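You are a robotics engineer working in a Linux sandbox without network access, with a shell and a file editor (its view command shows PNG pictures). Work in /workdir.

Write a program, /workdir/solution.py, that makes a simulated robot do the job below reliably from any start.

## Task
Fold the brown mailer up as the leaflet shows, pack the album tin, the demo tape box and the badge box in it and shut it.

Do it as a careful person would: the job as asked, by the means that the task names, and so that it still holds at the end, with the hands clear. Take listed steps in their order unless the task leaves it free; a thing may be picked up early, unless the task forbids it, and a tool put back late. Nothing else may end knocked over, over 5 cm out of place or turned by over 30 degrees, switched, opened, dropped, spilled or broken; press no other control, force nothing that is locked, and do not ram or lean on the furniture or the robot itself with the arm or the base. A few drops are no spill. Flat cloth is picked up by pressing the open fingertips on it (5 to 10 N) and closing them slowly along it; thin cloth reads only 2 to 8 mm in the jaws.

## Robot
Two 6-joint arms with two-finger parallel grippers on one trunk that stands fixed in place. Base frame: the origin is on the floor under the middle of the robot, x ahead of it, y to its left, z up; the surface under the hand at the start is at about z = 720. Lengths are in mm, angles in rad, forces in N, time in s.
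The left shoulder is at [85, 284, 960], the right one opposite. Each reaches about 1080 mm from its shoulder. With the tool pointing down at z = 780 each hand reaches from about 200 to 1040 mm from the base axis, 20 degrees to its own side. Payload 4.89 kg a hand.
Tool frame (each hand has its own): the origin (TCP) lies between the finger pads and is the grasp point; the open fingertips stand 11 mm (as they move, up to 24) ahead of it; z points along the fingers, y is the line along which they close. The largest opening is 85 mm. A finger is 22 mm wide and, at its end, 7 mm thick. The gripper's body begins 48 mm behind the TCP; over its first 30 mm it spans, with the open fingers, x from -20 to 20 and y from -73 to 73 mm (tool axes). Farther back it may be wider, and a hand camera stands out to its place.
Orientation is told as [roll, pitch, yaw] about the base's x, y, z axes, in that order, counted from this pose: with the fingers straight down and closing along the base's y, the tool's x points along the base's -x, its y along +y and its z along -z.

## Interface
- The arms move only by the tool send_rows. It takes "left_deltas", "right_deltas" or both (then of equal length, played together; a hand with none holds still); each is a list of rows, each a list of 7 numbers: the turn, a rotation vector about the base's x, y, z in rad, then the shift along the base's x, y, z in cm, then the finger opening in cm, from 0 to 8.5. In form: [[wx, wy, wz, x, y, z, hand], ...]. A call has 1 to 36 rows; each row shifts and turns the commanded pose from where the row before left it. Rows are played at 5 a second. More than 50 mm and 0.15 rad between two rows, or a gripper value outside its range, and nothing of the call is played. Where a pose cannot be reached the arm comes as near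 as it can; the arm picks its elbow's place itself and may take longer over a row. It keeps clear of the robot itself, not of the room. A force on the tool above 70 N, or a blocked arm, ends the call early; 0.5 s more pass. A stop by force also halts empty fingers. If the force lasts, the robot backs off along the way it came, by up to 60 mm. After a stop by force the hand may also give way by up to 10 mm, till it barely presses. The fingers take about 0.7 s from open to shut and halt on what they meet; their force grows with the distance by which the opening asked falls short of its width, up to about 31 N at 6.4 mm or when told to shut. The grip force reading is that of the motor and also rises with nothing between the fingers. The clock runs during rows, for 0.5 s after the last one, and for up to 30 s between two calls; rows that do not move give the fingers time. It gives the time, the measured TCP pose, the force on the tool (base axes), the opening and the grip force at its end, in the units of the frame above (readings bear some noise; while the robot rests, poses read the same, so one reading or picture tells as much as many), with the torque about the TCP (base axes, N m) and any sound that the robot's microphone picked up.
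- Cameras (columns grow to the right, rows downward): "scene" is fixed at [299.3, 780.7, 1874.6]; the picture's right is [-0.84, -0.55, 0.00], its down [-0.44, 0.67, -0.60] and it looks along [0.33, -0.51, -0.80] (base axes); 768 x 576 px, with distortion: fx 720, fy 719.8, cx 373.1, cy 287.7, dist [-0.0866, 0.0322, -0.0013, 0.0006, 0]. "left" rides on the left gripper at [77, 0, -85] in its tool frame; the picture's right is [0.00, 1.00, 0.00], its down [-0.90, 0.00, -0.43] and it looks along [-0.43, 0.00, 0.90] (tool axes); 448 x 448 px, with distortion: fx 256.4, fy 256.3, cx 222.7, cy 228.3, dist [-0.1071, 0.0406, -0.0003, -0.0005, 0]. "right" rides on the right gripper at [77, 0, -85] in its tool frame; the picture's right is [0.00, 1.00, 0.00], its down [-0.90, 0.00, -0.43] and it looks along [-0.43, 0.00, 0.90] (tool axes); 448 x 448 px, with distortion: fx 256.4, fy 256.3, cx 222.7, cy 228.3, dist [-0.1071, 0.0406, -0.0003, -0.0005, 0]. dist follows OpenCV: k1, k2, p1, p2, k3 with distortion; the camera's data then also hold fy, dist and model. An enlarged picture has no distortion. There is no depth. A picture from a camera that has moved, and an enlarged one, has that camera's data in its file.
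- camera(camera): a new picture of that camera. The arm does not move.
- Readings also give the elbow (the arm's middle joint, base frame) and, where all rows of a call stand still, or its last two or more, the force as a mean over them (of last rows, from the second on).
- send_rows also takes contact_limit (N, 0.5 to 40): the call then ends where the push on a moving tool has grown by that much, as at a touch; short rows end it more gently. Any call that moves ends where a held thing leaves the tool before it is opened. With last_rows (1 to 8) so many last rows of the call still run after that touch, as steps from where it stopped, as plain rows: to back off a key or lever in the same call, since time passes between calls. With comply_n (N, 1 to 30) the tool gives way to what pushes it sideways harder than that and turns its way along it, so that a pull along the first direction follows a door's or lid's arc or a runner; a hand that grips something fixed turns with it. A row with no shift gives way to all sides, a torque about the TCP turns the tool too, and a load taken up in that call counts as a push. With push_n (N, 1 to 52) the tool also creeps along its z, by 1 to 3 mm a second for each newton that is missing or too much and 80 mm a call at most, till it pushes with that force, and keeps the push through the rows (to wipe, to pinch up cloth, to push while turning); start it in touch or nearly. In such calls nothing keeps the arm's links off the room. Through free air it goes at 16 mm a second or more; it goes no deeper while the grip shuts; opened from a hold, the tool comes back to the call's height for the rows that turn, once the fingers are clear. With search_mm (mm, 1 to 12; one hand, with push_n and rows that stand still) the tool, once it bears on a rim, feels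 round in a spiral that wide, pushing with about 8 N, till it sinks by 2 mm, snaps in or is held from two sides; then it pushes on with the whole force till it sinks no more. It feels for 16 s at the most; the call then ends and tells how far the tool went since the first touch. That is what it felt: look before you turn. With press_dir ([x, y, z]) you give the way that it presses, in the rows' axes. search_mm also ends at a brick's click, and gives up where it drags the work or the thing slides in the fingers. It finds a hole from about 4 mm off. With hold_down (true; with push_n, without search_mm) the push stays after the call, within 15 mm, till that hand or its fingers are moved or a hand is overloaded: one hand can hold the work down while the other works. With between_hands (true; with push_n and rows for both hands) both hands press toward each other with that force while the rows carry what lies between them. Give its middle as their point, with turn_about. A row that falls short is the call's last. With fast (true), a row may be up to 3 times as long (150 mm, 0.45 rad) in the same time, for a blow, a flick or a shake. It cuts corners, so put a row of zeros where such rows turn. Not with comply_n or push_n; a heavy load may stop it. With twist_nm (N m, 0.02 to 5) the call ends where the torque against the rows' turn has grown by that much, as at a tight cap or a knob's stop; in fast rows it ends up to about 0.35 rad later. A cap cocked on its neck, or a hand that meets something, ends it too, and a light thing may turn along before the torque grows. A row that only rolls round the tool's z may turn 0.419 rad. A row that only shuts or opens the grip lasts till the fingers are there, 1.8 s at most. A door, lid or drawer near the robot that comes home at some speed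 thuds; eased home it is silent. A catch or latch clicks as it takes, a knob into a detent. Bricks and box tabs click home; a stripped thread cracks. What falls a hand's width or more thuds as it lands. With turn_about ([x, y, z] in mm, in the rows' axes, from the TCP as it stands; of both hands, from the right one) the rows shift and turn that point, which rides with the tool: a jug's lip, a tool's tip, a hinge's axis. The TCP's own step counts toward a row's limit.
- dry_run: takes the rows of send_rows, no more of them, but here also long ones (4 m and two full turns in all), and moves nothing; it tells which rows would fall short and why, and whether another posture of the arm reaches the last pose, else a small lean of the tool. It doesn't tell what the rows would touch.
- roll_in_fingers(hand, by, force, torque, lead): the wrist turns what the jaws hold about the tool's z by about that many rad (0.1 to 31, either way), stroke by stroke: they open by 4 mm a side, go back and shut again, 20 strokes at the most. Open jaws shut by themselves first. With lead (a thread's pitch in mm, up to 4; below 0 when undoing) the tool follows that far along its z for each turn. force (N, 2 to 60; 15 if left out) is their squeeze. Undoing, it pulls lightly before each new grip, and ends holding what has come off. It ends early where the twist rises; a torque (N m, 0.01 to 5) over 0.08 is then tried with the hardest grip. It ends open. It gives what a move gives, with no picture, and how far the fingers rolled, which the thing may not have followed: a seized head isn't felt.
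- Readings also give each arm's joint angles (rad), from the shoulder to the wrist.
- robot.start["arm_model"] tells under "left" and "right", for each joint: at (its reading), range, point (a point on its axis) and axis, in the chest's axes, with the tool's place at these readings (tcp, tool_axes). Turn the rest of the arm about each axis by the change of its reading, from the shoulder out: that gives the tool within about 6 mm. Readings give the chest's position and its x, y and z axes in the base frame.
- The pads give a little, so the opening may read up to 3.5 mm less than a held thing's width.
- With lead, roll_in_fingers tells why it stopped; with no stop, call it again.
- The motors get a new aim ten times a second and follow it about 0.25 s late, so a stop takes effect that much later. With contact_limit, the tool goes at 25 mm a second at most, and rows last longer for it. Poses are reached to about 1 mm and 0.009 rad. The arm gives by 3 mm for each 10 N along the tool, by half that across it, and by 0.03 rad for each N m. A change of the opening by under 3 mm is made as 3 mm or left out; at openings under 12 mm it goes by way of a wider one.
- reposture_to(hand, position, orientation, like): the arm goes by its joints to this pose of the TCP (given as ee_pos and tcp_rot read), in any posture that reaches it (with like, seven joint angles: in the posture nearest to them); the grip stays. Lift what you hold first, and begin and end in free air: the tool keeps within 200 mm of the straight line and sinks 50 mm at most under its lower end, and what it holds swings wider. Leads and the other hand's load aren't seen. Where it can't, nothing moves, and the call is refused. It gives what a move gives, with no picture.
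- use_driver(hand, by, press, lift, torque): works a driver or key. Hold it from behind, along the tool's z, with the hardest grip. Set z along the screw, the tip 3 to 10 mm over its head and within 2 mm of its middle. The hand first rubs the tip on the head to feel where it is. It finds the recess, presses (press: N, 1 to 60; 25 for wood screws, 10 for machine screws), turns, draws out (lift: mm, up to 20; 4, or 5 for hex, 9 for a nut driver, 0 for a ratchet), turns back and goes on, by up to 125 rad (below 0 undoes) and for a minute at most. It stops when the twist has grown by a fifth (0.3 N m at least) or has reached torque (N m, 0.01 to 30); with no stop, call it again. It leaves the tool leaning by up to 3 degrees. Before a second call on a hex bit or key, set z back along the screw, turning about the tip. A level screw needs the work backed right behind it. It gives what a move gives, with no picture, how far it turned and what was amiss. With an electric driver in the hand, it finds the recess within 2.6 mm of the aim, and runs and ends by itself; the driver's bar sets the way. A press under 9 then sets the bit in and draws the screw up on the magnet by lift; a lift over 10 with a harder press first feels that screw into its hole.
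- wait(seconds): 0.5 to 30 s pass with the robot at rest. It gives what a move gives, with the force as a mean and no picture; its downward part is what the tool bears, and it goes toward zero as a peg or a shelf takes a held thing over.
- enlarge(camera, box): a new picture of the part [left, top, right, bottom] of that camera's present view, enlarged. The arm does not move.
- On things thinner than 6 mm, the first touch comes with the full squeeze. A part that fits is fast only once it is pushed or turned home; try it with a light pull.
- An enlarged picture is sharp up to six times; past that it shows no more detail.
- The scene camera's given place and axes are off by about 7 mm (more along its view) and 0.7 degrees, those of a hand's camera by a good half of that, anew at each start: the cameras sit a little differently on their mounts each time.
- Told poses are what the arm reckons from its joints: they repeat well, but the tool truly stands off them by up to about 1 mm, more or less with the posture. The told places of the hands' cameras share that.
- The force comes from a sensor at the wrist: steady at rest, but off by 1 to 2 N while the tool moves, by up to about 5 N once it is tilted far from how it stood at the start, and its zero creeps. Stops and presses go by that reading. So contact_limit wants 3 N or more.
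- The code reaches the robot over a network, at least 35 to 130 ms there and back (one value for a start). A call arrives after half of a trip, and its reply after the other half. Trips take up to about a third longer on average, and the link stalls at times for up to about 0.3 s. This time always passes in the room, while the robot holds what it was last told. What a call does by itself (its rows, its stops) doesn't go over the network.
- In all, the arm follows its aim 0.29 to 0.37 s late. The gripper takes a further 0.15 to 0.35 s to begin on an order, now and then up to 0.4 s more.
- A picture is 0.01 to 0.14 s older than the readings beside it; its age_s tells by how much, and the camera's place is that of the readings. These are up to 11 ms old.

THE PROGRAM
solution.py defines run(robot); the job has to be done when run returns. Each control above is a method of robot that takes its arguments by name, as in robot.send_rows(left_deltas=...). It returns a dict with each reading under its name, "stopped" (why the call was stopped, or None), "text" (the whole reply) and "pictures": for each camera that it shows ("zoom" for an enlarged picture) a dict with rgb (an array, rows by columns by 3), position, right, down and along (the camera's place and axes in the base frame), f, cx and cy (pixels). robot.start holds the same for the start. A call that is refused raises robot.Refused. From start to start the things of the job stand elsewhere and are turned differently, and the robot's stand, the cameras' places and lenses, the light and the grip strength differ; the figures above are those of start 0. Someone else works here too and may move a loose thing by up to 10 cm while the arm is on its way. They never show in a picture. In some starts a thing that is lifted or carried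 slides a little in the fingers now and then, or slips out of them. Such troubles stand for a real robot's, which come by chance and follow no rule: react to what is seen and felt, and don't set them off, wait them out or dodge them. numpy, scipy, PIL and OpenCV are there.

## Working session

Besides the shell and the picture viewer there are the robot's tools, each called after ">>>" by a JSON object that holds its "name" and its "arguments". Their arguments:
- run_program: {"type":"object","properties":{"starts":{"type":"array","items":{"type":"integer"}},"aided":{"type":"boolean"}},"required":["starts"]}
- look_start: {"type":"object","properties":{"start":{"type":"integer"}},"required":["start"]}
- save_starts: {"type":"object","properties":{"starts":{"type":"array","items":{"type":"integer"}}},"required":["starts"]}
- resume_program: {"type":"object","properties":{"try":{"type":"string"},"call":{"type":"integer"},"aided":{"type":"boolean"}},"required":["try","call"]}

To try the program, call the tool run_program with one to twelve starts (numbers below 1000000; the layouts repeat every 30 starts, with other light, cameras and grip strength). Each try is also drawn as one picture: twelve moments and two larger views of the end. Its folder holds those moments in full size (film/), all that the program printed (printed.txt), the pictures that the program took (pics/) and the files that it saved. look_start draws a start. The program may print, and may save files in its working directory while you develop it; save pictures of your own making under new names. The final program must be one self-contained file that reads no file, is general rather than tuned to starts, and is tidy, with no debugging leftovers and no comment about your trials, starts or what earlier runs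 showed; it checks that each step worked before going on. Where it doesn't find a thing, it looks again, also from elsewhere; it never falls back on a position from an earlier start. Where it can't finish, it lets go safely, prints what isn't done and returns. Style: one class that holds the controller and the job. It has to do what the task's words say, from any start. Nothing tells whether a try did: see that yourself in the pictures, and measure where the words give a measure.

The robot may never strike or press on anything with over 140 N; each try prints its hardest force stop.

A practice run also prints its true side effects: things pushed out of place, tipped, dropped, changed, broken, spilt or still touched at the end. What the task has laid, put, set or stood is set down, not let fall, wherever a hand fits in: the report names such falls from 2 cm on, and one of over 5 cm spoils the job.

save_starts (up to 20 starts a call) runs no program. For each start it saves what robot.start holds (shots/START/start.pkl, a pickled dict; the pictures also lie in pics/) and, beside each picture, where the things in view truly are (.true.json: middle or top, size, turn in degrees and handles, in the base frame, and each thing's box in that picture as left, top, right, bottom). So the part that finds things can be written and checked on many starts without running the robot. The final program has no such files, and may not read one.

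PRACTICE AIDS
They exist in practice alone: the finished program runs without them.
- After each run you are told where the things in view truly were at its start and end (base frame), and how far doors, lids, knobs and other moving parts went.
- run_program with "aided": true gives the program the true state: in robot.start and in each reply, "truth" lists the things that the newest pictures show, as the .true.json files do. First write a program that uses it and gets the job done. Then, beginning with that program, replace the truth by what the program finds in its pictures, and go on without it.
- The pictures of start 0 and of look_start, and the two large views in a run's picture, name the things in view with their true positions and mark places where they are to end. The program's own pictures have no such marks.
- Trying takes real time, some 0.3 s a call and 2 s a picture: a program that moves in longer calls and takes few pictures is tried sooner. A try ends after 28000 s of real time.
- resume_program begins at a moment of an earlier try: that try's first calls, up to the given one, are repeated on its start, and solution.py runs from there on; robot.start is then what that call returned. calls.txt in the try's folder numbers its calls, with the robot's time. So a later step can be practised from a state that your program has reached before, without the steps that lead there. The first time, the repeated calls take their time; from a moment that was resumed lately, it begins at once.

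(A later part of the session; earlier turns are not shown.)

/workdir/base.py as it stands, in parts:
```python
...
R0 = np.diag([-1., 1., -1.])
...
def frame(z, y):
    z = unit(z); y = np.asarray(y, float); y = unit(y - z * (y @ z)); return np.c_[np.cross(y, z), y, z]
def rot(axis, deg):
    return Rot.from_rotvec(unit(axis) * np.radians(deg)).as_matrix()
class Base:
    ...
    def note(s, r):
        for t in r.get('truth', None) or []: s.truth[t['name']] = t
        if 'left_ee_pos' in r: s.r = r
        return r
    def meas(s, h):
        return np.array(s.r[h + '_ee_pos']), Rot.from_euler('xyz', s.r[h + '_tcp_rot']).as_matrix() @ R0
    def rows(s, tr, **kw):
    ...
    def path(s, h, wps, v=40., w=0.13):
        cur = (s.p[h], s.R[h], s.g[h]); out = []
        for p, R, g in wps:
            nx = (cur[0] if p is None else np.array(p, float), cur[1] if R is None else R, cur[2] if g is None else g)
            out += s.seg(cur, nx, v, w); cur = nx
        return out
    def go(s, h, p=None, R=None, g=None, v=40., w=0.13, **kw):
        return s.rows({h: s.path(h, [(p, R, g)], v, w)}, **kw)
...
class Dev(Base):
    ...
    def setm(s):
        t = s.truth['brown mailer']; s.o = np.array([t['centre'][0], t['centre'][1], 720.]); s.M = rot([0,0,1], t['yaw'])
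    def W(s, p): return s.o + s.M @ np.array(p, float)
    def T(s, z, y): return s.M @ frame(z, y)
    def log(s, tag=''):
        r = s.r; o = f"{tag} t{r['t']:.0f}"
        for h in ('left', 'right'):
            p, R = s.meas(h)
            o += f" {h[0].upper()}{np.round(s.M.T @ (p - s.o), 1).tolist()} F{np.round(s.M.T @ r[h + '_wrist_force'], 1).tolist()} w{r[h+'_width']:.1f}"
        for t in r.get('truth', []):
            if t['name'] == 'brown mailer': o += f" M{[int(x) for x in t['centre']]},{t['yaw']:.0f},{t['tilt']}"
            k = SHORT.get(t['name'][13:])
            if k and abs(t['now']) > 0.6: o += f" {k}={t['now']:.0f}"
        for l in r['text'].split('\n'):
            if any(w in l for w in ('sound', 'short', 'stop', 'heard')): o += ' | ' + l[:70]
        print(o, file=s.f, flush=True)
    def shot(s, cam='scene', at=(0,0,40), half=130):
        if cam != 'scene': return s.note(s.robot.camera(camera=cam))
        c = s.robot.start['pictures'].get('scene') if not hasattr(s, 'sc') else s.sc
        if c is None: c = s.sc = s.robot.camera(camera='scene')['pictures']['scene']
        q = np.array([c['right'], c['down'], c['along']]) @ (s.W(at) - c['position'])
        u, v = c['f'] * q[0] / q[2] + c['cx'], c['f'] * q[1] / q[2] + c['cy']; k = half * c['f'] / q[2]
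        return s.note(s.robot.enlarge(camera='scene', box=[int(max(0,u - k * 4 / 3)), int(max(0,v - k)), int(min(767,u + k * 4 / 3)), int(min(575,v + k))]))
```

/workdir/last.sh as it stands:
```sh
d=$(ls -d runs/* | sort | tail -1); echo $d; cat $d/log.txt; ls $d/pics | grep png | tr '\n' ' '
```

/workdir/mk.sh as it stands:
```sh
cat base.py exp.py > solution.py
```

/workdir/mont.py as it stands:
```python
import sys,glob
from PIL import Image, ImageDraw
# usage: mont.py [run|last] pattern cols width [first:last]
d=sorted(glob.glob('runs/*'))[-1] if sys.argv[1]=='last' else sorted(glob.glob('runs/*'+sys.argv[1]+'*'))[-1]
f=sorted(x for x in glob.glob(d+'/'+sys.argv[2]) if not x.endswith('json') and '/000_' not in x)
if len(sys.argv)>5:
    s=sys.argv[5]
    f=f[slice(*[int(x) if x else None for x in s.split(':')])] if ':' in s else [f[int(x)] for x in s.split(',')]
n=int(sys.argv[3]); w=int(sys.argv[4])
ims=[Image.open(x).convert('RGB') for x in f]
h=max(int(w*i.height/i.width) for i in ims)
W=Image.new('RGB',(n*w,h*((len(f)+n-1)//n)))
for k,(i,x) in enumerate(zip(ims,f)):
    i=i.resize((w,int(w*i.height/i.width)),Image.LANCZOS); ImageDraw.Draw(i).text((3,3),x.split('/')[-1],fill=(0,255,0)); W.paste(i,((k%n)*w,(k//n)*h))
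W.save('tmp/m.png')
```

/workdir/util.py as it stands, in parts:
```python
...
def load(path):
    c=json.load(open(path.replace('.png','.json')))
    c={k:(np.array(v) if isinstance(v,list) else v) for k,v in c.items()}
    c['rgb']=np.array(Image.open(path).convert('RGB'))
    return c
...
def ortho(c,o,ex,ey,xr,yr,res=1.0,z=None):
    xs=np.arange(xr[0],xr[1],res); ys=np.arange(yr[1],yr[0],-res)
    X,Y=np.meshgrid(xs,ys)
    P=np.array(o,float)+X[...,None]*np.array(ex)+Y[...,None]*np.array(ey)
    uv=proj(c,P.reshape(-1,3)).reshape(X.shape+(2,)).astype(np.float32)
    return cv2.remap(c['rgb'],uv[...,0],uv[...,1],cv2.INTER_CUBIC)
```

```bash
cd /workdir; sh last.sh | sed 's/ w0.0//g'
```

```text
runs/006_start13
above t3 L[-50.5, -151.2, 120.2] F[0.3, 0.4, -0.4] R[74.3, 44.3, 121.9] F[1.4, 0.0, 0.9] M[719, 216, 721],-92,0
 t4 L[-50.3, -151.0, 120.2] F[0.4, 0.4, -0.2] R[74.3, 45.0, 30.0] F[0.9, -0.3, 0.6] M[719, 216, 721],-92,0
hold t6 L[-50.2, -151.4, 120.5] F[0.3, 0.5, -0.5] R[74.3, 44.9, 24.3] F[3.0, -4.4, 15.3] M[719, 216, 721],-92,0
, -2.29, 11.23]
right_still pressing with: 15
right_moment: [0.14, 0.1, 0.0]
right_width: 0.0
right_finger_force: 18.4
right_joint angles: [0.37, 1.14, 0.0, 1.058, 2.484, 0.983, 0.485]
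right_elbow: [417.0, -274.0, 1138.1]
right joints allow a turn about the tool's z of: [2.443, -3.491]
chest position: [-0.3, -0.1, 960.1]
chest axes: [[1.0, 0.0, 0.0004], [0.0, 1.0, 0.0001], [-0.0004, -0.0001, 1.0]]
 t8 L[-49.9, -150.8, 40.3] F[0.5, 0.3, 0.2] R[74.3, 45.0, 24.3] F[3.0, -4.4, 15.5] M[719, 216, 721],-92,0
low t9 L[-50.1, -150.5, 24.6] F[0.1, 0.0, -0.1] R[74.3, 45.0, 24.3] F[2.4, -3.7, 15.6] M[719, 216, 721],-92,0
edge t12 L[-51.7, -142.1, 24.7] F[-2.7, -6.8, 0.1] R[74.8, 47.0, 24.3] F[2.2, 1.3, 13.9] M[722, 216, 721],-93,0
lift3 t13 L[-50.4, -141.8, 27.9] F[-1.9, -3.5, -0.2] R[74.8, 47.1, 24.3] F[2.3, 1.4, 13.9] M[722, 216, 721],-93,0 F=2
lift10 t14 L[-50.2, -140.4, 36.5] F[-0.4, -0.1, -0.7] R[74.8, 47.1, 24.3] F[2.1, 1.2, 13.9] M[722, 216, 721],-93,0
lift20 t16 L[-50.7, -137.6, 47.4] F[-0.2, -0.0, -1.0] R[74.8, 47.1, 24.3] F[1.9, 1.4, 14.1] M[722, 216, 721],-93,0
lift30 t17 L[-50.5, -132.3, 57.7] F[-0.1, 0.1, -0.2] R[74.8, 47.1, 24.3] F[2.2, 1.0, 14.5] M[722, 216, 721],-93,0
at45 t19 L[-51.2, -124.0, 67.9] F[0.0, 0.0, -0.5] R[74.7, 47.1, 24.3] F[1.9, 1.2, 14.0] M[722, 216, 721],-93,0
   back35 t21 L[-50.7, -132.2, 59.8] F[0.1, 0.5, 0.0] R[74.7, 47.1, 24.3] F[1.8, 1.3, 14.1] M[722, 216, 721],-93,0
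at60 t23 L[-50.7, -109.5, 77.5] F[-0.2, -0.1, -0.4] R[74.7, 47.1, 24.3] F[1.7, 1.2, 14.4] M[722, 216, 721],-93,0
   back50 t25 L[-51.3, -119.7, 71.6] F[0.6, 0.1, 0.4] R[74.7, 47.0, 24.3] F[1.8, 1.1, 14.1] M[722, 216, 721],-93,0
   back40 t26 L[-50.8, -128.3, 64.4] F[-0.5, -0.0, -0.7] R[74.7, 47.0, 24.3] F[1.9, 1.1, 14.1] M[722, 216, 721],-93,0
   back30 t28 L[-50.6, -134.9, 55.7] F[-0.1, 0.8, 0.0] R[74.7, 47.0, 24.3] F[1.9, 1.0, 13.9] M[722, 216, 721],-93,0
at90 t32 L[-51.1, -73.7, 85.7] F[0.4, 0.2, -0.3] R[74.7, 47.0, 24.3] F[2.3, 1.0, 14.1] M[722, 216, 721],-93,0
   back80 t33 L[-50.7, -86.0, 84.9] F[-0.2, 0.5, -0.3] R[74.7, 47.0, 24.3] F[1.8, 1.2, 14.0] M[722, 216, 721],-93,0
   back70 t35 L[-50.6, -98.4, 82.5] F[0.5, 0.6, 0.0] R[74.7, 47.0, 24.3] F[2.0, 1.0, 13.9] M[722, 216, 721],-93,0
   back60 t36 L[-50.7, -110.0, 77.7] F[-0.2, 0.6, -0.2] R[74.7, 47.0, 24.3] F[1.9, 0.9, 14.2] M[722, 216, 721],-93,0
   back45 t38 L[-50.7, -123.9, 68.3] F[-0.0, 0.8, -0.1] R[74.7, 47.0, 24.3] F[1.7, 0.8, 14.0] M[722, 216, 721],-93,0
   back30 t39 L[-51.2, -135.6, 55.1] F[-0.5, 0.6, 0.3] R[74.7, 47.0, 24.3] F[1.9, 1.0, 14.3] M[722, 216, 721],-93,0
at110 t43 L[-50.7, -52.7, 83.7] F[0.0, -0.1, 0.5] R[74.6, 46.9, 24.3] F[1.9, 0.9, 14.0] M[722, 216, 721],-93,0
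   back100 t45 L[-51.0, -63.8, 86.2] F[0.2, 0.7, -0.5] R[74.6, 46.9, 24.3] F[1.7, 0.8, 14.0] M[722, 216, 721],-93,0
   back90 t46 L[-50.9, -74.0, 86.1] F[0.2, 0.9, 0.2] R[74.6, 46.9, 24.3] F[1.8, 0.8, 14.4] M[722, 216, 721],-93,0
   back80 t48 L[-51.2, -86.1, 85.0] F[-0.2, 0.2, -0.1] R[74.6, 46.9, 24.3] F[1.8, 0.6, 13.9] M[722, 216, 721],-93,0
   back65 t49 L[-51.2, -104.0, 80.2] F[0.3, 0.2, 0.4] R[74.6, 46.9, 24.3] F[1.4, 0.8, 14.4] M[722, 216, 721],-93,0
   back50 t51 L[-50.8, -119.5, 71.5] F[0.1, 0.8, -0.1] R[74.6, 46.9, 24.3] F[1.9, 0.6, 14.1] M[722, 216, 721],-93,0
at130 t55 L[-50.3, -34.0, 73.1] F[0.1, 0.0, -0.1] R[74.6, 46.9, 24.3] F[1.5, 0.7, 14.1] M[722, 216, 721],-93,0
   back120 t56 L[-50.8, -43.0, 79.0] F[0.2, 0.2, 0.0] R[74.6, 46.8, 24.3] F[0.7, 1.0, 15.4] M[722, 216, 721],-93,0
   back110 t58 L[-50.9, -52.5, 83.5] F[-0.0, 0.6, -0.1] R[74.6, 46.8, 24.3] F[-0.0, 0.7, 15.8] M[722, 216, 721],-93,0
   back100 t59 L[-50.5, -63.3, 86.0] F[-0.2, 0.1, 0.1] R[74.6, 46.8, 24.3] F[0.4, 1.0, 15.8] M[722, 216, 721],-93,0
   back85 t61 L[-50.2, -80.0, 85.9] F[0.1, 0.4, -0.1] R[74.7, 46.8, 24.3] F[0.5, 0.7, 15.5] M[722, 216, 721],-93,0
   back70 t62 L[-50.8, -98.4, 82.5] F[-0.2, 0.6, 0.4] R[74.7, 46.8, 24.3] F[0.4, 1.0, 15.6] M[722, 216, 721],-93,0
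at150 t66 L[-50.2, -20.0, 57.1] F[0.2, -0.1, 0.5] R[74.7, 46.8, 24.3] F[0.4, 1.0, 15.6] M[722, 216, 721],-93,0
   back140 t68 L[-50.5, -26.1, 65.8] F[-0.0, 1.0, -0.1] R[74.7, 46.8, 24.3] F[0.4, 1.1, 15.8] M[722, 216, 721],-93,0
   back130 t69 L[-50.7, -34.2, 73.3] F[0.3, 0.5, -0.3] R[74.7, 46.8, 24.3] F[0.4, 0.6, 15.8] M[722, 216, 721],-93,0
   back120 t71 L[-50.2, -42.8, 78.6] F[-0.6, 0.1, -0.1] R[74.7, 46.8, 24.3] F[0.3, 0.8, 15.8] M[722, 216, 721],-93,0
   back105 t72 L[-50.2, -58.0, 84.9] F[0.4, 0.6, -0.2] R[74.7, 46.8, 24.3] F[0.1, 0.7, 15.7] M[722, 216, 721],-93,0
   back90 t74 L[-50.7, -73.2, 85.7] F[0.3, 0.4, -0.5] R[74.7, 46.8, 24.3] F[0.3, 0.9, 15.8] M[722, 216, 721],-93,0
away t75 L[-50.7, -103.1, 85.2] F[0.4, 0.2, -0.1] R[74.6, 46.8, 24.3] F[2.2, -1.0, 14.7] M[722, 216, 721],-93,0
wait t77 L[-50.6, -103.4, 85.5] F[0.2, 0.5, -0.1] R[74.6, 46.8, 24.3] F[2.0, -1.0, 14.7] M[722, 216, 721],-93,0
wait t98 L[-50.6, -103.4, 85.4] F[0.1, 0.5, -0.2] R[74.5, 46.9, 24.3] F[1.8, -0.5, 14.9] M[722, 216, 721],-93,0
000_left.png 000_right.png 000_scene.png 057_zoom.png 
```

```bash
cd /workdir; python3 - <<'EOF'
s=open('base.py').read()
s=s.replace("""    def log(s, tag=''):
        r = s.r; o = f"{tag} t{r['t']:.0f}"
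        for h in ('left', 'right'):
            p, R = s.meas(h)
            o += f" {h[0].upper()}{np.round(s.M.T @ (p - s.o), 1).tolist()} F{np.round(s.M.T @ r[h + '_wrist_force'], 1).tolist()} w{r[h+'_width']:.1f}"
""","""    def log(s, tag='', hands='lr'):
        r = s.r; o = f"{tag} t{r['t']:.0f}"
        fm = lambda v: ','.join(f'{x:.1f}' for x in v)
        for h in ('left', 'right'):
            if h[0] not in hands: continue
            p, R = s.meas(h)
            o += f" {h[0].upper()}[{fm(s.M.T @ (p - s.o))}] F[{fm(s.M.T @ r[h + '_wrist_force'])}]" + (f" w{r[h+'_width']:.1f}" if r[h+'_width'] > .3 else '')
""")
s=s.replace("""if t['name'] == 'brown mailer': o += f" M{[int(x) for x in t['centre']]},{t['yaw']:.0f},{t['tilt']}\"""","""if t['name'] == 'brown mailer':
                m = f" M{[int(x) for x in t['centre']]},{t['yaw']:.0f},{t['tilt']}"
                if m != getattr(s, 'lastm', ''): o += m
                s.lastm = m""")
open('base.py','w').write(s)
EOF
cat > exp.py <<'EOF'
def run(robot):
    b = Dev(robot)
    Rr = b.T([-0.6,0,-0.8],[-0.8,0,0.6])
    Rl = b.T([0,0,-1],[-1,0,0])
    tipr = b.W([60,45,3])
    b.rows({'left':b.path('left',[(b.W([-50,-150,120]),Rl,0)]),'right':b.path('right',[(tipr-Rr[:,2]*24+[0,0,100],Rr,0)])})
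    b.go('right', tipr-Rr[:,2]*24+[0,0,8])
    r=b.rows({'right':[(b.p['right'],Rr,0)]*8}, push_n=30, press_dir=[0,0,-1], hold_down=True); b.log('hold')
    b.go('left', b.W([-50,-150,40]))
    b.go('left', b.W([-50,-146,24.5]), v=5); b.log('low')
    ey=list(b.M[:,1])
    b.rows({'left':[(b.p['left'],Rl,0)]*5}, push_n=5, press_dir=ey); b.log('edge')
    for k in range(5):
        b.rows({'left':[(b.p['left']+[0,0,1.5*(i+1)],Rl,0) for i in range(4)]}, push_n=5, press_dir=ey); b.log('lift','l')
    b.p['left']=b.meas('left')[0]
    def pt(a,press=0,d=0):
        t=np.radians(a); 
        if a<=90: return b.W([-50,-61.3-(71.4-press)*np.cos(t)-1.5*np.sin(t)-11,24.5+71.4*np.sin(t)-d*np.sin(t)])
        return b.W([-50,-61.3-(71.4-d)*np.cos(t)-1.5*np.sin(t)-11,24+1.5+(71.4-d)*np.sin(t)-1.5*np.cos(t)])
    for A in (45,90,120,150):
        b.rows({'left':[(pt(a,1,10),Rl,0) for a in np.arange(max(30,A-60),A+1,5)]+[(pt(A,0,10),Rl,0)]*3}); b.log(f'at{A}','l')
        if "F=" not in open('log.txt').readlines()[-1]: return
        for k in (15,30,45,60):
            if A-k<30: break
            b.rows({'left':[(pt(A-k,0,10),Rl,0)]*4}); b.log(f'   back{A-k}','l')
    b.go('left', b.p['left']+b.M@[0,-40,0]); b.log('away')
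    b.note(robot.wait(seconds=2)); b.log('wait','')
    b.note(robot.wait(seconds=20)); b.log('wait','')
    b.shot()
EOF
sh mk.sh
```

```text
(no output)
```

>>> {"name": "run_program", "arguments": {"starts": [13], "aided": true}}

```text
start 13: the program ran to its end; ended at 21 s after 12 calls; force stops 0; side effects: band box is still touched; picture: runs/007_start13/film.png
truly, at the start (base frame, mm): brown mailer middle [719.0, 216.0, 721.0], turned -92.0 degrees; album tin middle [687.0, -126.0, 728.0], turned 71.0 degrees; brown mailer inside top [723.0, 215.0, 723.0], turned -92.0 degrees; demo tape box middle [845.0, -101.0, 728.0], turned -6.0 degrees; badge box middle [880.0, -11.0, 728.0], turned -176.0 degrees; brown mailer front wall middle [621.0, 218.0, 721.0], turned to 0.0 degrees (shut 90.0, open 0.0); red-dot key middle [728.0, -255.0, 730.0], turned -87.0 degrees; brown mailer right front ear middle [619.0, 101.0, 721.0], turned to -0.0 degrees (shut 90.0, open 0.0); brown mailer left front ear middle [625.0, 336.0, 721.0], turned to -0.0 degrees (shut 90.0, open 0.0); brown mailer right inner wall middle [713.0, 7.0, 721.0], turned to 0.0 degrees (shut 90.0, open 0.0); black-dot key middle [723.0, -320.0, 730.0], turned -92.0 degrees; brown mailer right wall top middle [714.0, 46.0, 721.0], turned to 0.0 degrees (shut 90.0, open 0.0); brown mailer right outer wall middle [715.0, 86.0, 721.0], turned to 0.0 degrees (shut 90.0, open 0.0); sharp key middle [693.0, -400.0, 736.0], turned -87.0 degrees; brown mailer left outer wall middle [722.0, 346.0, 721.0], turned to 0.0 degrees (shut 90.0, open 0.0); brown mailer left wall top middle [723.0, 385.0, 721.0], turned to 0.0 degrees (shut 90.0, open 0.0)
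truly, at the end (base frame, mm): brown mailer middle [721.0, 216.0, 721.0], turned -92.0 degrees; album tin middle [687.0, -126.0, 728.0], turned 71.0 degrees; brown mailer inside top [725.0, 216.0, 723.0], turned -92.0 degrees; demo tape box middle [845.0, -101.0, 728.0], turned -6.0 degrees; badge box middle [880.0, -11.0, 728.0], turned -176.0 degrees; brown mailer right back ear middle [813.0, 95.0, 722.0], turned to 0.0 degrees (shut 90.0, open 0.0); brown mailer right outer wall middle [716.0, 86.0, 722.0], turned to 0.0 degrees (shut 90.0, open 0.0); brown mailer front wall middle [623.0, 220.0, 722.0], turned to 0.3 degrees (shut 90.0, open 0.0); brown mailer back wall middle [819.0, 213.0, 721.0], turned to 0.0 degrees (shut 90.0, open 0.0); brown mailer left front ear middle [628.0, 337.0, 722.0], turned to -0.0 degrees (shut 90.0, open 0.0); brown mailer right wall top middle [715.0, 47.0, 722.0], turned to -0.0 degrees (shut 90.0, open 0.0); brown mailer right inner wall middle [713.0, 7.0, 722.0], turned to -0.0 degrees (shut 90.0, open 0.0); brown mailer right front ear middle [620.0, 102.0, 722.0], turned to 0.0 degrees (shut 90.0, open 0.0); brown mailer right lid wing middle [911.0, 100.0, 721.0], turned to 0.0 degrees (shut 90.0, open 0.0); brown mailer left outer wall middle [726.0, 346.0, 722.0], turned to 0.1 degrees (shut 90.0, open 0.0); brown mailer lid middle [915.0, 209.0, 722.0], turned to -0.0 degrees (shut 90.0, open 0.0)
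truly, parts that move: brown mailer front wall turns from 90 (shut) to 0 (open) degrees: 0 at the start, 0 to 4 on the way, 0.3 at the end; brown mailer right front ear turns from 90 (shut) to 0 (open) degrees: -0 at the start, -0 to -0 on the way, 0 at the end; brown mailer left front ear turns from 90 (shut) to 0 (open) degrees: -0 at the start, -0 to -0 on the way, -0 at the end; brown mailer right inner wall turns from 90 (shut) to 0 (open) degrees: 0 at the start, 0 to 0 on the way, -0 at the end; brown mailer right wall top turns from 90 (shut) to 0 (open) degrees: 0 at the start, 0 to 0 on the way, -0 at the end; brown mailer right outer wall turns from 90 (shut) to 0 (open) degrees: 0 at the start, 0 to 0 on the way, 0 at the end; brown mailer left outer wall turns from 90 (shut) to 0 (open) degrees: 0 at the start, 0 to 0.1 on the way, 0.1 at the end; brown mailer left wall top turns from 90 (shut) to 0 (open) degrees: 0 at the start, 0 to 0 on the way, 0 at the end
```

```bash
cd /workdir; sh last.sh
```

```text
runs/007_start13
hold t6 L[-50.3,-151.0,120.6] F[0.3,0.1,0.0] R[74.2,45.0,24.1] F[4.9,-8.6,29.2] M[719, 216, 721],-92,0
low t10 L[-50.6,-146.4,24.3] F[0.0,-0.1,0.0] R[74.2,45.2,24.1] F[4.1,-7.5,28.8] M[719, 216, 721],-91,0
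edge t12 L[-51.1,-144.9,24.5] F[-1.1,-2.7,-0.2] R[74.0,45.9,24.1] F[3.6,-5.5,29.1] M[720, 216, 721],-92,0
lift t13 L[-50.8,-143.8,29.9] F[-1.0,-2.2,-1.2] M[721, 216, 721],-92,0 F=4
lift t15 L[-50.1,-141.3,36.7] F[0.1,0.1,-0.7]
lift t16 L[-50.5,-135.3,42.6] F[-0.3,0.2,-0.1]
lift t18 L[-50.5,-129.6,48.9] F[0.2,0.4,-0.2]
lift t19 L[-50.5,-123.9,55.0] F[0.1,-0.1,-0.9]
at45 t21 L[-50.1,-123.7,67.3] F[0.4,0.2,-0.3]
000_left.png 000_right.png 000_scene.png 
```

```bash
cd /workdir; python3 - <<'EOF'
s=open('exp.py').read()
s=s.replace("tipr = b.W([60,45,3])","tipr = b.W([30,48,3])").replace("-50,","30,").replace("push_n=5","push_n=11").replace("1.5*(i+1)","1.0*(i+1)").replace("range(5):","range(7):").replace("[(b.p['left'],Rl,0)]*5","[(b.p['left'],Rl,0)]*8")
s=s.replace("Rr = b.T([-0.6,0,-0.8],[-0.8,0,0.6])","Rr = b.T([-0.7,-0.2,-0.7],[-0.8,0,0.6])").replace("Rl = b.T([0,0,-1],[-1,0,0])","Rl = b.T([0.0,0,-1],[-1,0,0])")
open('exp.py','w').write(s)
EOF
sh mk.sh
```

```text
(no output)
```

>>> {"name": "run_program", "arguments": {"starts": [13], "aided": true}}

```text
start 13: the program ran to its end; ended at 81 s after 34 calls; force stops 0; side effects: band box is still touched; picture: runs/008_start13/film.png
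truly, at the start (base frame, mm): brown mailer middle [719.0, 216.0, 721.0], turned -92.0 degrees; album tin middle [687.0, -126.0, 728.0], turned 71.0 degrees; brown mailer inside top [723.0, 215.0, 723.0], turned -92.0 degrees; demo tape box middle [845.0, -101.0, 728.0], turned -6.0 degrees; badge box middle [880.0, -11.0, 728.0], turned -176.0 degrees; brown mailer front wall middle [621.0, 218.0, 721.0], turned to 0.0 degrees (shut 90.0, open 0.0); red-dot key middle [728.0, -255.0, 730.0], turned -87.0 degrees; brown mailer right front ear middle [619.0, 101.0, 721.0], turned to -0.0 degrees (shut 90.0, open 0.0); brown mailer left front ear middle [625.0, 336.0, 721.0], turned to -0.0 degrees (shut 90.0, open 0.0); brown mailer right inner wall middle [713.0, 7.0, 721.0], turned to 0.0 degrees (shut 90.0, open 0.0); black-dot key middle [723.0, -320.0, 730.0], turned -92.0 degrees; brown mailer right wall top middle [714.0, 46.0, 721.0], turned to 0.0 degrees (shut 90.0, open 0.0); brown mailer right outer wall middle [715.0, 86.0, 721.0], turned to 0.0 degrees (shut 90.0, open 0.0); sharp key middle [693.0, -400.0, 736.0], turned -87.0 degrees; brown mailer left outer wall middle [722.0, 346.0, 721.0], turned to 0.0 degrees (shut 90.0, open 0.0); brown mailer left wall top middle [723.0, 385.0, 721.0], turned to 0.0 degrees (shut 90.0, open 0.0)
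truly, at the end (base frame, mm): brown mailer middle [723.0, 215.0, 722.0], turned -91.0 degrees; album tin middle [687.0, -126.0, 728.0], turned 71.0 degrees; brown mailer inside top [727.0, 215.0, 723.0], turned -91.0 degrees; demo tape box middle [845.0, -101.0, 728.0], turned -6.0 degrees; badge box middle [880.0, -11.0, 728.0], turned -176.0 degrees; brown mailer back wall middle [821.0, 213.0, 722.0], turned to 0.1 degrees (shut 90.0, open 0.0); brown mailer front wall middle [652.0, 217.0, 757.0], turned to 75.1 degrees (shut 90.0, open 0.0); brown mailer right back ear middle [817.0, 95.0, 722.0], turned to 0.1 degrees (shut 90.0, open 0.0); brown mailer right outer wall middle [720.0, 85.0, 722.0], turned to 0.1 degrees (shut 90.0, open 0.0); brown mailer right front ear middle [646.0, 100.0, 755.0], turned to -7.4 degrees (shut 90.0, open 0.0); brown mailer right wall top middle [719.0, 45.0, 722.0], turned to -0.0 degrees (shut 90.0, open 0.0); brown mailer lid middle [917.0, 211.0, 722.0], turned to -0.0 degrees (shut 90.0, open 0.0); brown mailer right lid wing middle [915.0, 101.0, 722.0], turned to 0.0 degrees (shut 90.0, open 0.0); brown mailer left front ear middle [652.0, 334.0, 755.0], turned to -7.4 degrees (shut 90.0, open 0.0); brown mailer right inner wall middle [718.0, 6.0, 722.0], turned to -0.0 degrees (shut 90.0, open 0.0); brown mailer left back ear middle [822.0, 331.0, 722.0], turned to 0.0 degrees (shut 90.0, open 0.0)
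truly, parts that move: brown mailer front wall turns from 90 (shut) to 0 (open) degrees: 0 at the start, -0.1 to 145.4 on the way, 75.1 at the end; brown mailer right front ear turns from 90 (shut) to 0 (open) degrees: -0 at the start, -23.3 to -0 on the way, -7.4 at the end; brown mailer left front ear turns from 90 (shut) to 0 (open) degrees: -0 at the start, -23.3 to -0 on the way, -7.4 at the end; brown mailer right inner wall turns from 90 (shut) to 0 (open) degrees: 0 at the start, 0 to 0 on the way, -0 at the end; brown mailer right wall top turns from 90 (shut) to 0 (open) degrees: 0 at the start, 0 to 0 on the way, -0 at the end; brown mailer right outer wall turns from 90 (shut) to 0 (open) degrees: 0 at the start, 0 to 0.9 on the way, 0.1 at the end; brown mailer left outer wall turns from 90 (shut) to 0 (open) degrees: 0 at the start, 0 to 0.1 on the way, 0.1 at the end; brown mailer left wall top turns from 90 (shut) to 0 (open) degrees: 0 at the start, 0 to 0 on the way, 0 at the end
```

```bash
cd /workdir; sh last.sh
```

```text
runs/008_start13
hold t7 L[29.5,-150.7,120.8] F[0.2,-0.3,-0.4] R[46.2,53.1,24.1] F[3.5,-7.6,29.5] M[719, 216, 721],-91,0
low t10 L[29.5,-145.5,25.1] F[0.1,0.0,0.3] R[46.2,53.2,24.1] F[3.0,-7.2,29.8] M[719, 216, 722],-91,0
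edge t13 L[29.4,-143.5,24.9] F[0.5,-9.4,4.2] R[46.1,54.8,24.1] F[1.9,-2.4,28.3] M[721, 216, 722],-91,0
lift t14 L[29.3,-142.6,27.0] F[-1.4,-10.4,-0.3] M[721, 216, 722],-92,0 F=2
lift t16 L[29.5,-142.5,30.2] F[-1.6,-10.4,-0.6] M[721, 216, 722],-91,0 F=4
lift t17 L[29.5,-141.7,34.6] F[0.2,-8.3,-0.7] M[722, 216, 722],-92,1 F=5 B=1
lift t19 L[29.6,-141.2,38.7] F[-1.8,-10.7,-0.9] M[722, 216, 723],-91,1 F=7 B=2
lift t20 L[29.6,-140.6,43.0] F[0.1,-9.5,-0.4] M[722, 216, 724],-91,2 F=8 B=2
lift t22 L[29.7,-139.9,46.9] F[0.3,-8.9,-0.9] M[722, 216, 725],-92,3 F=9 B=3 Ro=1
lift t23 L[29.5,-139.3,51.1] F[0.6,-8.9,-0.6] M[722, 216, 726],-92,4 F=10 B=4 Ro=1
at45 t25 L[29.8,-124.5,71.0] F[-2.4,-15.2,7.9] M[723, 215, 721],-91,0 F=39 Ro=1
   back30 t27 L[29.8,-133.9,57.0] F[-0.0,-7.3,2.9] F=26 Ro=1
at90 t31 L[29.3,-68.8,97.7] F[-2.3,-2.9,23.0] F=90 Ro=1
   back75 t32 L[29.5,-88.1,94.8] F[-4.4,-7.1,23.6] F=74 Ro=1
   back60 t34 L[29.8,-107.5,86.2] F[-2.0,-11.8,18.4] F=57 Ro=1
   back45 t35 L[30.2,-123.1,72.4] F[-1.7,-12.5,11.2] F=41 Ro=1
   back30 t37 L[30.5,-133.3,57.7] F[-0.9,-7.1,4.3] F=26 Ro=1
at120 t41 L[29.1,-34.9,89.7] F[-2.1,6.7,17.7] F=118 Ro=1
   back105 t42 L[29.2,-50.7,95.5] F[-3.8,3.1,17.6] F=104
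   back90 t44 L[29.6,-67.6,97.7] F[-2.7,-0.4,22.6] F=91
   back75 t45 L[29.5,-88.2,95.0] F[-2.6,-6.9,22.8] F=74
   back60 t47 L[30.2,-107.3,86.2] F[-2.4,-11.2,18.5] F=57
at150 t51 L[29.8,-17.4,62.0] F[-0.7,-5.0,8.7] F=145 rfe=-23 lfe=-23
   back135 t52 L[30.1,-26.2,71.7] F[0.0,-1.3,0.8] F=134 rfe=-7 lfe=-7
   back120 t54 L[30.0,-39.4,80.8] F[0.4,-0.9,0.7] M[723, 215, 722],-91,0 F=119 rfe=-7 lfe=-7
   back105 t55 L[30.1,-53.4,86.6] F[0.2,-0.5,-0.3] F=105 rfe=-7 lfe=-7
   back90 t57 L[29.9,-69.6,87.1] F[0.7,-0.4,-0.8] F=90 rfe=-7 lfe=-7
away t58 L[29.9,-108.9,87.4] F[-0.3,0.3,0.2] R[46.5,57.0,24.0] F[1.0,2.8,31.2] F=75 rfe=-7 lfe=-7
wait t60 F=75 rfe=-7 lfe=-7
wait t81 F=75 rfe=-7 lfe=-7
000_left.png 000_right.png 000_scene.png 044_zoom.png 
```

```bash
cd /workdir
cat > exp.py <<'EOF'
def run(robot):
    b = Dev(robot)
    Rr = b.T([-0.7,-0.2,-0.7],[-0.8,0,0.6])
    Rl = b.T([0,0,-1],[-1,0,0])
    tipr = b.W([30,40,3])
    b.rows({'left':b.path('left',[(b.W([30,-148,60]),Rl,0)]),'right':b.path('right',[(tipr-Rr[:,2]*24+[0,0,100],Rr,0),(tipr-Rr[:,2]*24+[0,0,8],Rr,0)])})
    r=b.rows({'right':[(b.p['right'],Rr,0)]*6}, push_n=25, press_dir=[0,0,-1], hold_down=True); b.log('hold')
    def arc(a,press):
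        t=np.radians(a); return b.W([30,-61.3-(71.4-press)*np.cos(t)-11,24.5+(71.4-press)*np.sin(t)])
    b.rows({'left':b.path('left',[(b.W([30,-148,24.5]),Rl,0),(arc(0,3.5),Rl,0)],v=10)+[(arc(0,3.5),Rl,0)]*2}); b.log('edge')
    b.rows({'left':[(arc(a,3.5),Rl,0) for a in (2,5,10,15,20,25,30,35,40,45)]}); b.log('45','l')
    b.go('left',arc(45,-25)); b.log('rest','')
    Rt = b.T([0,np.sin(.6),-np.cos(.6)],[-1,0,0])
    def pt(a,rho=58):
        t=np.radians(a); u=np.array([0,-np.cos(t),np.sin(t)]); n=np.array([0,-np.sin(t),-np.cos(t)])
        c=b.W(np.array([30,-61.3,1.5])+rho*u+1.5*n)
        p=c+Rt[:,0]*11-Rt[:,2]*24
        p[2]=max(p[2],720+24*np.cos(.6)+11*np.sin(.6)+1)
        return p
    b.rows({'left':b.path('left',[(pt(20)-b.M[:,1]*40,Rt,0)])})
    prev=20
    for A,w in ((70,0),(95,0),(120,0),(120,0),(120,15),(142,0),(142,10)):
        b.rows({'left':[(pt(a),Rt,0) for a in list(np.arange(prev,A,12))+[A,A,A]]}); 
        if w: b.note(robot.wait(seconds=w))
        b.log(f'at{A}','l')
        prev=0.5*A-18
        b.rows({'left':[(pt(a),Rt,0) for a in list(np.arange(A,prev,-20))+[prev]]}); b.log('   rest','')
    # look at the right gripper with the left camera
    Rg=frame([0,1,0],[0,0,1]); pg=np.array([700,0,1050.])
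    b.rows({'left':b.path('left',[(b.p['left']+[-50,0,200],None,85)]),'right':b.path('right',[(b.p['right']+[0,0,150],None,0)])})
    Rg=frame([0,1,0],[1,0,0])
    if Rg[2,0]<0: Rg=Rg@np.diag([-1,-1,1.])
    Rc=frame([-0.43,0,-0.903],[0,1,0])
    print(Rr, Rg, file=b.f)
    b.rows({'left':b.path('left',[([640,200,1180],R0,85)]),'right':b.path('right',[([700,-20,950],Rg,0)])}); b.log('pose')
    b.go('left',[690,10,1130],Rc)
    import pickle; L=[]
    for R,g in ((Rg,0),(Rg,40),(Rg,85),(rot([0,1,0],90)@Rg,85),(rot([0,1,0],90)@Rg,0)):
        b.rows({'right':b.path('right',[(None,R,g)])+[(b.p['right'],R,g)]*4}); b.log('g')
        robot.enlarge(camera='left',box=[30,60,270,300]); L.append(b.meas('right'))
    pickle.dump(L,open('poses.pkl','wb'))
EOF
sh mk.sh
```

```text
(no output)
```

>>> {"name": "run_program", "arguments": {"starts": [13], "aided": true}}

```text
start 13: the program ran to its end; ended at 92 s after 35 calls; force stops 0; side effects: none; picture: runs/009_start13/film.png
truly, at the start (base frame, mm): brown mailer middle [719.0, 216.0, 721.0], turned -92.0 degrees; album tin middle [687.0, -126.0, 728.0], turned 71.0 degrees; brown mailer inside top [723.0, 215.0, 723.0], turned -92.0 degrees; demo tape box middle [845.0, -101.0, 728.0], turned -6.0 degrees; badge box middle [880.0, -11.0, 728.0], turned -176.0 degrees; brown mailer front wall middle [621.0, 218.0, 721.0], turned to 0.0 degrees (shut 90.0, open 0.0); red-dot key middle [728.0, -255.0, 730.0], turned -87.0 degrees; brown mailer right front ear middle [619.0, 101.0, 721.0], turned to -0.0 degrees (shut 90.0, open 0.0); brown mailer left front ear middle [625.0, 336.0, 721.0], turned to -0.0 degrees (shut 90.0, open 0.0); brown mailer right inner wall middle [713.0,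 7.0, 721.0], turned to 0.0 degrees (shut 90.0, open 0.0); black-dot key middle [723.0, -320.0, 730.0], turned -92.0 degrees; brown mailer right wall top middle [714.0, 46.0, 721.0], turned to 0.0 degrees (shut 90.0, open 0.0); brown mailer right outer wall middle [715.0, 86.0, 721.0], turned to 0.0 degrees (shut 90.0, open 0.0); sharp key middle [693.0, -400.0, 736.0], turned -87.0 degrees; brown mailer left outer wall middle [722.0, 346.0, 721.0], turned to 0.0 degrees (shut 90.0, open 0.0); brown mailer left wall top middle [723.0, 385.0, 721.0], turned to 0.0 degrees (shut 90.0, open 0.0)
truly, at the end (base frame, mm): brown mailer middle [721.0, 216.0, 721.0], turned -92.0 degrees; album tin middle [687.0, -126.0, 728.0], turned 71.0 degrees; brown mailer inside top [725.0, 215.0, 723.0], turned -92.0 degrees; demo tape box middle [845.0, -101.0, 728.0], turned -6.0 degrees; badge box middle [880.0, -11.0, 728.0], turned -176.0 degrees; brown mailer right inner wall middle [715.0, 6.0, 722.0], turned to -0.0 degrees (shut 90.0, open 0.0); brown mailer right wall top middle [716.0, 46.0, 722.0], turned to -0.0 degrees (shut 90.0, open 0.0); brown mailer right outer wall middle [717.0, 86.0, 722.0], turned to 0.1 degrees (shut 90.0, open 0.0); brown mailer right front ear middle [621.0, 101.0, 724.0], turned to 0.0 degrees (shut 90.0, open 0.0); brown mailer right back ear middle [814.0, 95.0, 722.0], turned to 0.1 degrees (shut 90.0, open 0.0); red-dot key middle [728.0, -255.0, 730.0], turned -87.0 degrees; brown mailer right lid wing middle [912.0, 101.0, 722.0], turned to 0.0 degrees (shut 90.0, open 0.0); brown mailer front wall middle [623.0, 218.0, 724.0], turned to 4.4 degrees (shut 90.0, open 0.0); brown mailer back wall middle [819.0, 213.0, 722.0], turned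 to 0.0 degrees (shut 90.0, open 0.0); purple-dot key middle [898.0, -255.0, 730.0], turned -88.0 degrees; trackball ball middle [1014.0, -71.0, 744.0], turned 16.0 degrees
truly, parts that move: brown mailer front wall turns from 90 (shut) to 0 (open) degrees: 0 at the start, 0 to 4.4 on the way, 4.4 at the end; brown mailer right front ear turns from 90 (shut) to 0 (open) degrees: -0 at the start, -0 to -0 on the way, 0 at the end; brown mailer left front ear turns from 90 (shut) to 0 (open) degrees: -0 at the start, -0 to -0 on the way, 0 at the end; brown mailer right inner wall turns from 90 (shut) to 0 (open) degrees: 0 at the start, 0 to 0 on the way, -0 at the end; brown mailer right wall top turns from 90 (shut) to 0 (open) degrees: 0 at the start, 0 to 0 on the way, -0 at the end; brown mailer right outer wall turns from 90 (shut) to 0 (open) degrees: 0 at the start, 0 to 0.2 on the way, 0.1 at the end; brown mailer left outer wall turns from 90 (shut) to 0 (open) degrees: 0 at the start, 0 to 0 on the way, 0 at the end; brown mailer left wall top turns from 90 (shut) to 0 (open) degrees: 0 at the start, 0 to 0 on the way, 0 at the end
```

```bash
cd /workdir; sh last.sh
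```

```text
runs/009_start13
hold t6 L[29.5,-148.9,61.4] F[0.2,0.3,0.3] R[46.7,44.4,24.2] F[4.1,-8.8,25.8] M[719, 216, 721],-92,0
edge t8 L[30.0,-143.5,25.1] F[-0.6,-7.1,2.2] R[46.3,45.6,24.3] F[2.1,-3.4,24.2] M[720, 216, 721],-92,0
45 t10 L[29.9,-120.7,73.2] F[0.3,0.1,-0.1] M[721, 216, 721],-92,0 F=4
rest t11 F=4
at70 t15 L[29.9,-105.6,69.8] F[-0.9,0.6,-0.3] F=4
   rest t17 F=4
at95 t19 L[30.0,-81.2,73.7] F[-0.1,0.5,0.1] F=4
   rest t21 F=4
at120 t24 L[29.9,-57.0,67.0] F[-0.5,0.1,0.4] F=4
   rest t26 F=4
at120 t29 L[29.6,-57.2,67.2] F[-0.1,-0.0,0.7] F=4
   rest t30 F=4
at120 t49 L[29.8,-57.6,66.5] F[-0.6,0.3,0.1] F=4
   rest t50 F=4
at142 t54 L[29.3,-40.0,52.1] F[-0.2,0.3,0.8] F=4
   rest t56 F=4
at142 t69 L[28.9,-39.8,52.5] F[-0.8,0.5,0.6] F=4
   rest t71 F=4
[[-0.98339429  0.0525077  -0.17371992]
 [-0.08570825  0.70938344  0.69959219]
 [ 0.15996801  0.7028642  -0.69310328]] [[0. 1. 0.]
 [0. 0. 1.]
 [1. 0. 0.]]
pose t76 L[18.6,-78.2,459.6] F[0.4,0.1,0.0] w85.2 R[224.4,-8.7,209.8] F[0.8,1.1,1.4] F=4 | right hand out of reach, approached as far as the arm can: row 13 (row
g t80 L[168.2,-34.3,419.4] F[0.3,0.1,0.6] w85.2 R[224.2,-8.9,209.8] F[0.9,1.2,1.7] F=4
g t82 L[168.3,-34.1,419.4] F[0.2,0.1,0.4] w85.2 R[224.2,-8.9,209.8] F[0.9,0.9,1.7] w40.0 F=4
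g t84 L[168.3,-34.1,419.4] F[0.2,0.1,0.4] w85.2 R[224.2,-8.9,209.8] F[1.0,1.0,1.5] w85.2 F=4
g t89 L[168.3,-34.1,419.4] F[0.2,0.3,0.0] w85.2 R[226.2,-8.5,210.2] F[1.2,1.8,1.6] w85.2 F=4
g t92 L[168.3,-34.1,419.4] F[-0.3,0.2,0.1] w85.2 R[226.3,-8.5,210.1] F[1.1,1.8,1.6] F=4
000_left.png 000_right.png 000_scene.png 036_zoom.png 039_zoom.png 041_zoom.png 044_zoom.png 046_zoom.png 
```

```bash
cd /workdir; python3 - <<'EOF'
from util import *
import glob,pickle
f=sorted(glob.glob('runs/009_start13/pics/*zoom.png')); L=pickle.load(open('runs/009_start13/poses.pkl','rb'))
W=np.zeros((2*480,3*560,3),np.uint8)
for i,(p,(t,R)) in enumerate(zip(f,L)):
    c=load(p); print(c['position'],t)
    e=R[:,1] if i<3 else R[:,0]
    im=ortho(c,t,R[:,2],e,(-230,50),(-120,120),0.5).copy()
    for z in range(-220,50,20):
        cv2.line(im,(int((z+230)*2),0),(int((z+230)*2),479),(0,255,0) if z==0 else (0,110,0),1); cv2.putText(im,str(z),(int((z+230)*2)-15,12),0,.35,(255,255,0))
    for y in range(-100,120,20):
        cv2.line(im,(0,int((120-y)*2)),(559,int((120-y)*2)),(0,255,0) if y==0 else (0,110,0),1); cv2.putText(im,str(y),(530,int((120-y)*2)),0,.35,(255,255,0))
    W[(i//3)*480:(i//3+1)*480,(i%3)*560:(i%3+1)*560]=(255*(im/255.)**0.6).astype(np.uint8)
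Image.fromarray(W).save('tmp/m.png')
EOF
```

```text
[ 635.7   48.5 1244.4] [702.3  -7.8 929.8]
[ 635.7   48.4 1244.4] [702.3  -7.8 929.8]
[ 635.7   48.4 1244.4] [702.3  -7.8 929.8]
[ 635.8   48.4 1244.4] [702.6  -9.8 930.2]
[ 635.8   48.4 1244.4] [702.6  -9.9 930.1]
```

View /workdir/tmp/m.png

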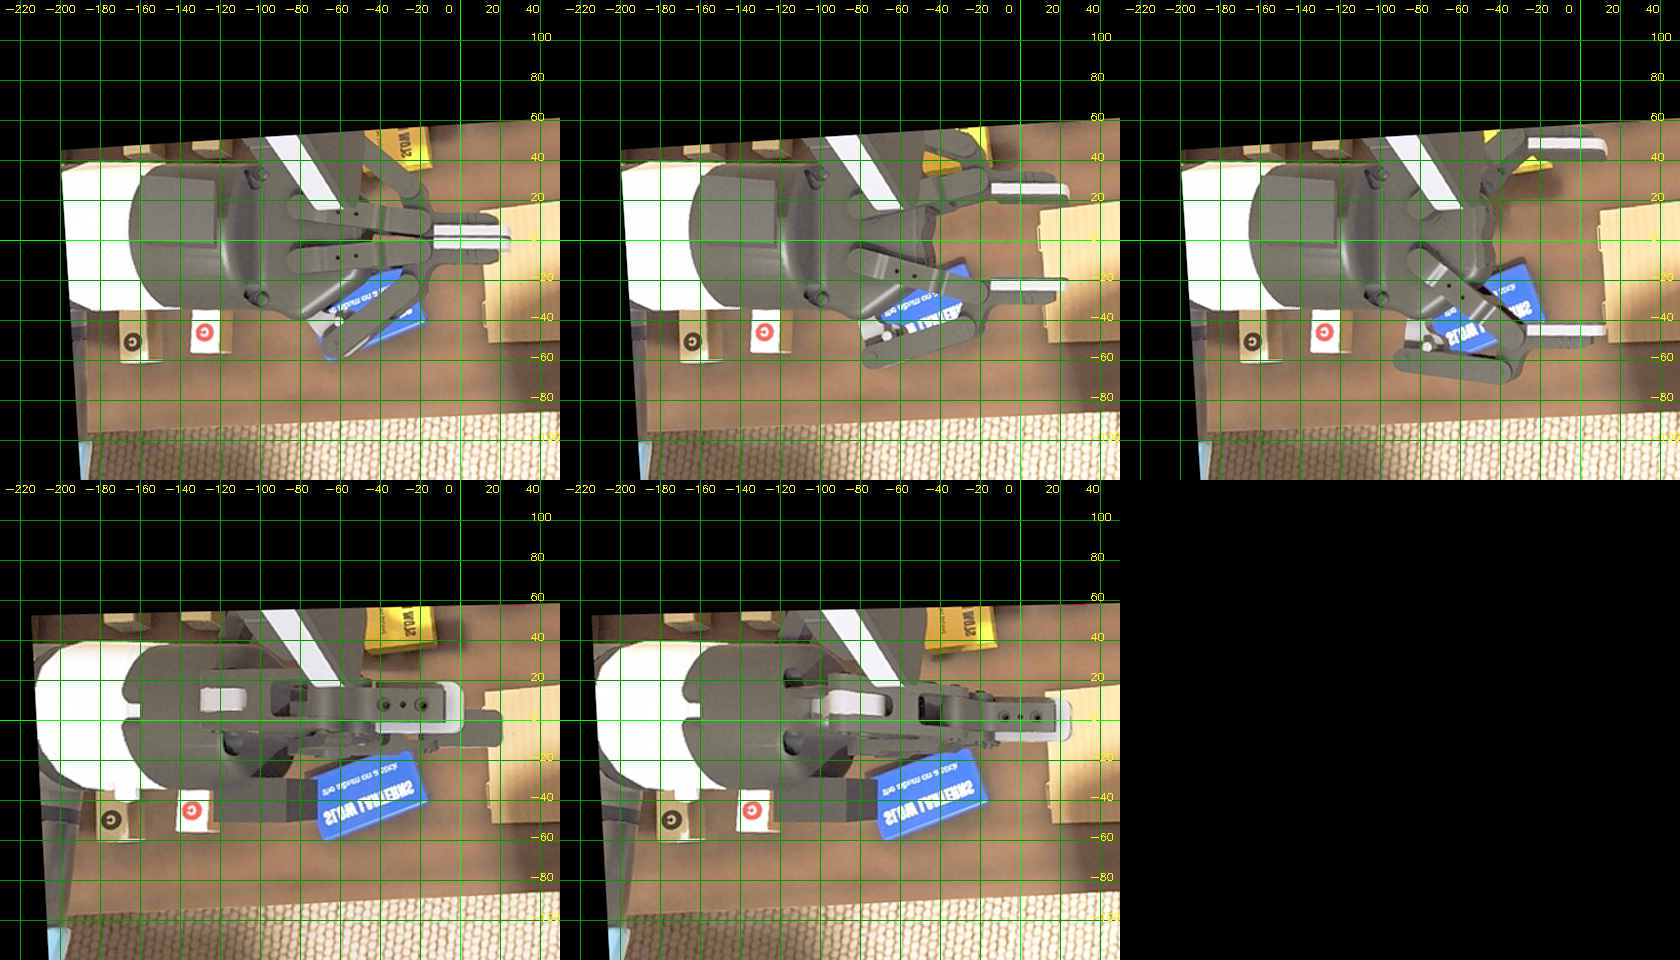

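```bash
cd /workdir
cat > exp.py <<'EOF'
def run(robot):
    b = Dev(robot)
    Rr = b.T([-0.6,0.3,-0.7],[-0.8,0,0.6])
    tipr = b.W([40,30,3])
    Rt = b.T([0,np.sin(.7),-np.cos(.7)],[-1,0,0])
    def pt(a,rho=58):
        t=np.radians(a); u=np.array([0,-np.cos(t),np.sin(t)]); n=np.array([0,-np.sin(t),-np.cos(t)])
        c=b.W(np.array([-35,-61.3,1.5])+rho*u+1.5*n)
        return c+Rt[:,0]*11-Rt[:,2]*24
    p0=pt(-5)-b.M[:,1]*30
    b.rows({'left':b.path('left',[(p0+[0,0,80],Rt,0),(p0,Rt,0)]),'right':b.path('right',[(tipr-Rr[:,2]*24+[0,0,100],Rr,0),(tipr-Rr[:,2]*24+[0,0,8],Rr,0)])})
    r=b.rows({'right':[(b.p['right'],Rr,0)]*6}, push_n=20, press_dir=[0,0,-1], hold_down=True); b.log('hold')
    b.go('left',pt(-2,62),v=10); b.log('under','l')
    prev=0
    for A,w in ((25,0),(50,0),(75,0),(95,0),(120,0),(120,0),(120,15),(142,0),(142,10)):
        b.rows({'left':[(pt(a),Rt,0) for a in list(np.arange(prev,A,12))+[A,A,A]]}); 
        if w: b.note(robot.wait(seconds=w))
        b.log(f'at{A}','l')
        if "F=" not in open('log.txt').readlines()[-1]: return
        prev=max(-2,0.5*A-18)
        b.rows({'left':[(pt(a),Rt,0) for a in list(np.arange(A,prev,-20))+[prev]]}); b.log('   rest','')
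    b.shot()
EOF
sh mk.sh
```

```text
(no output)
```

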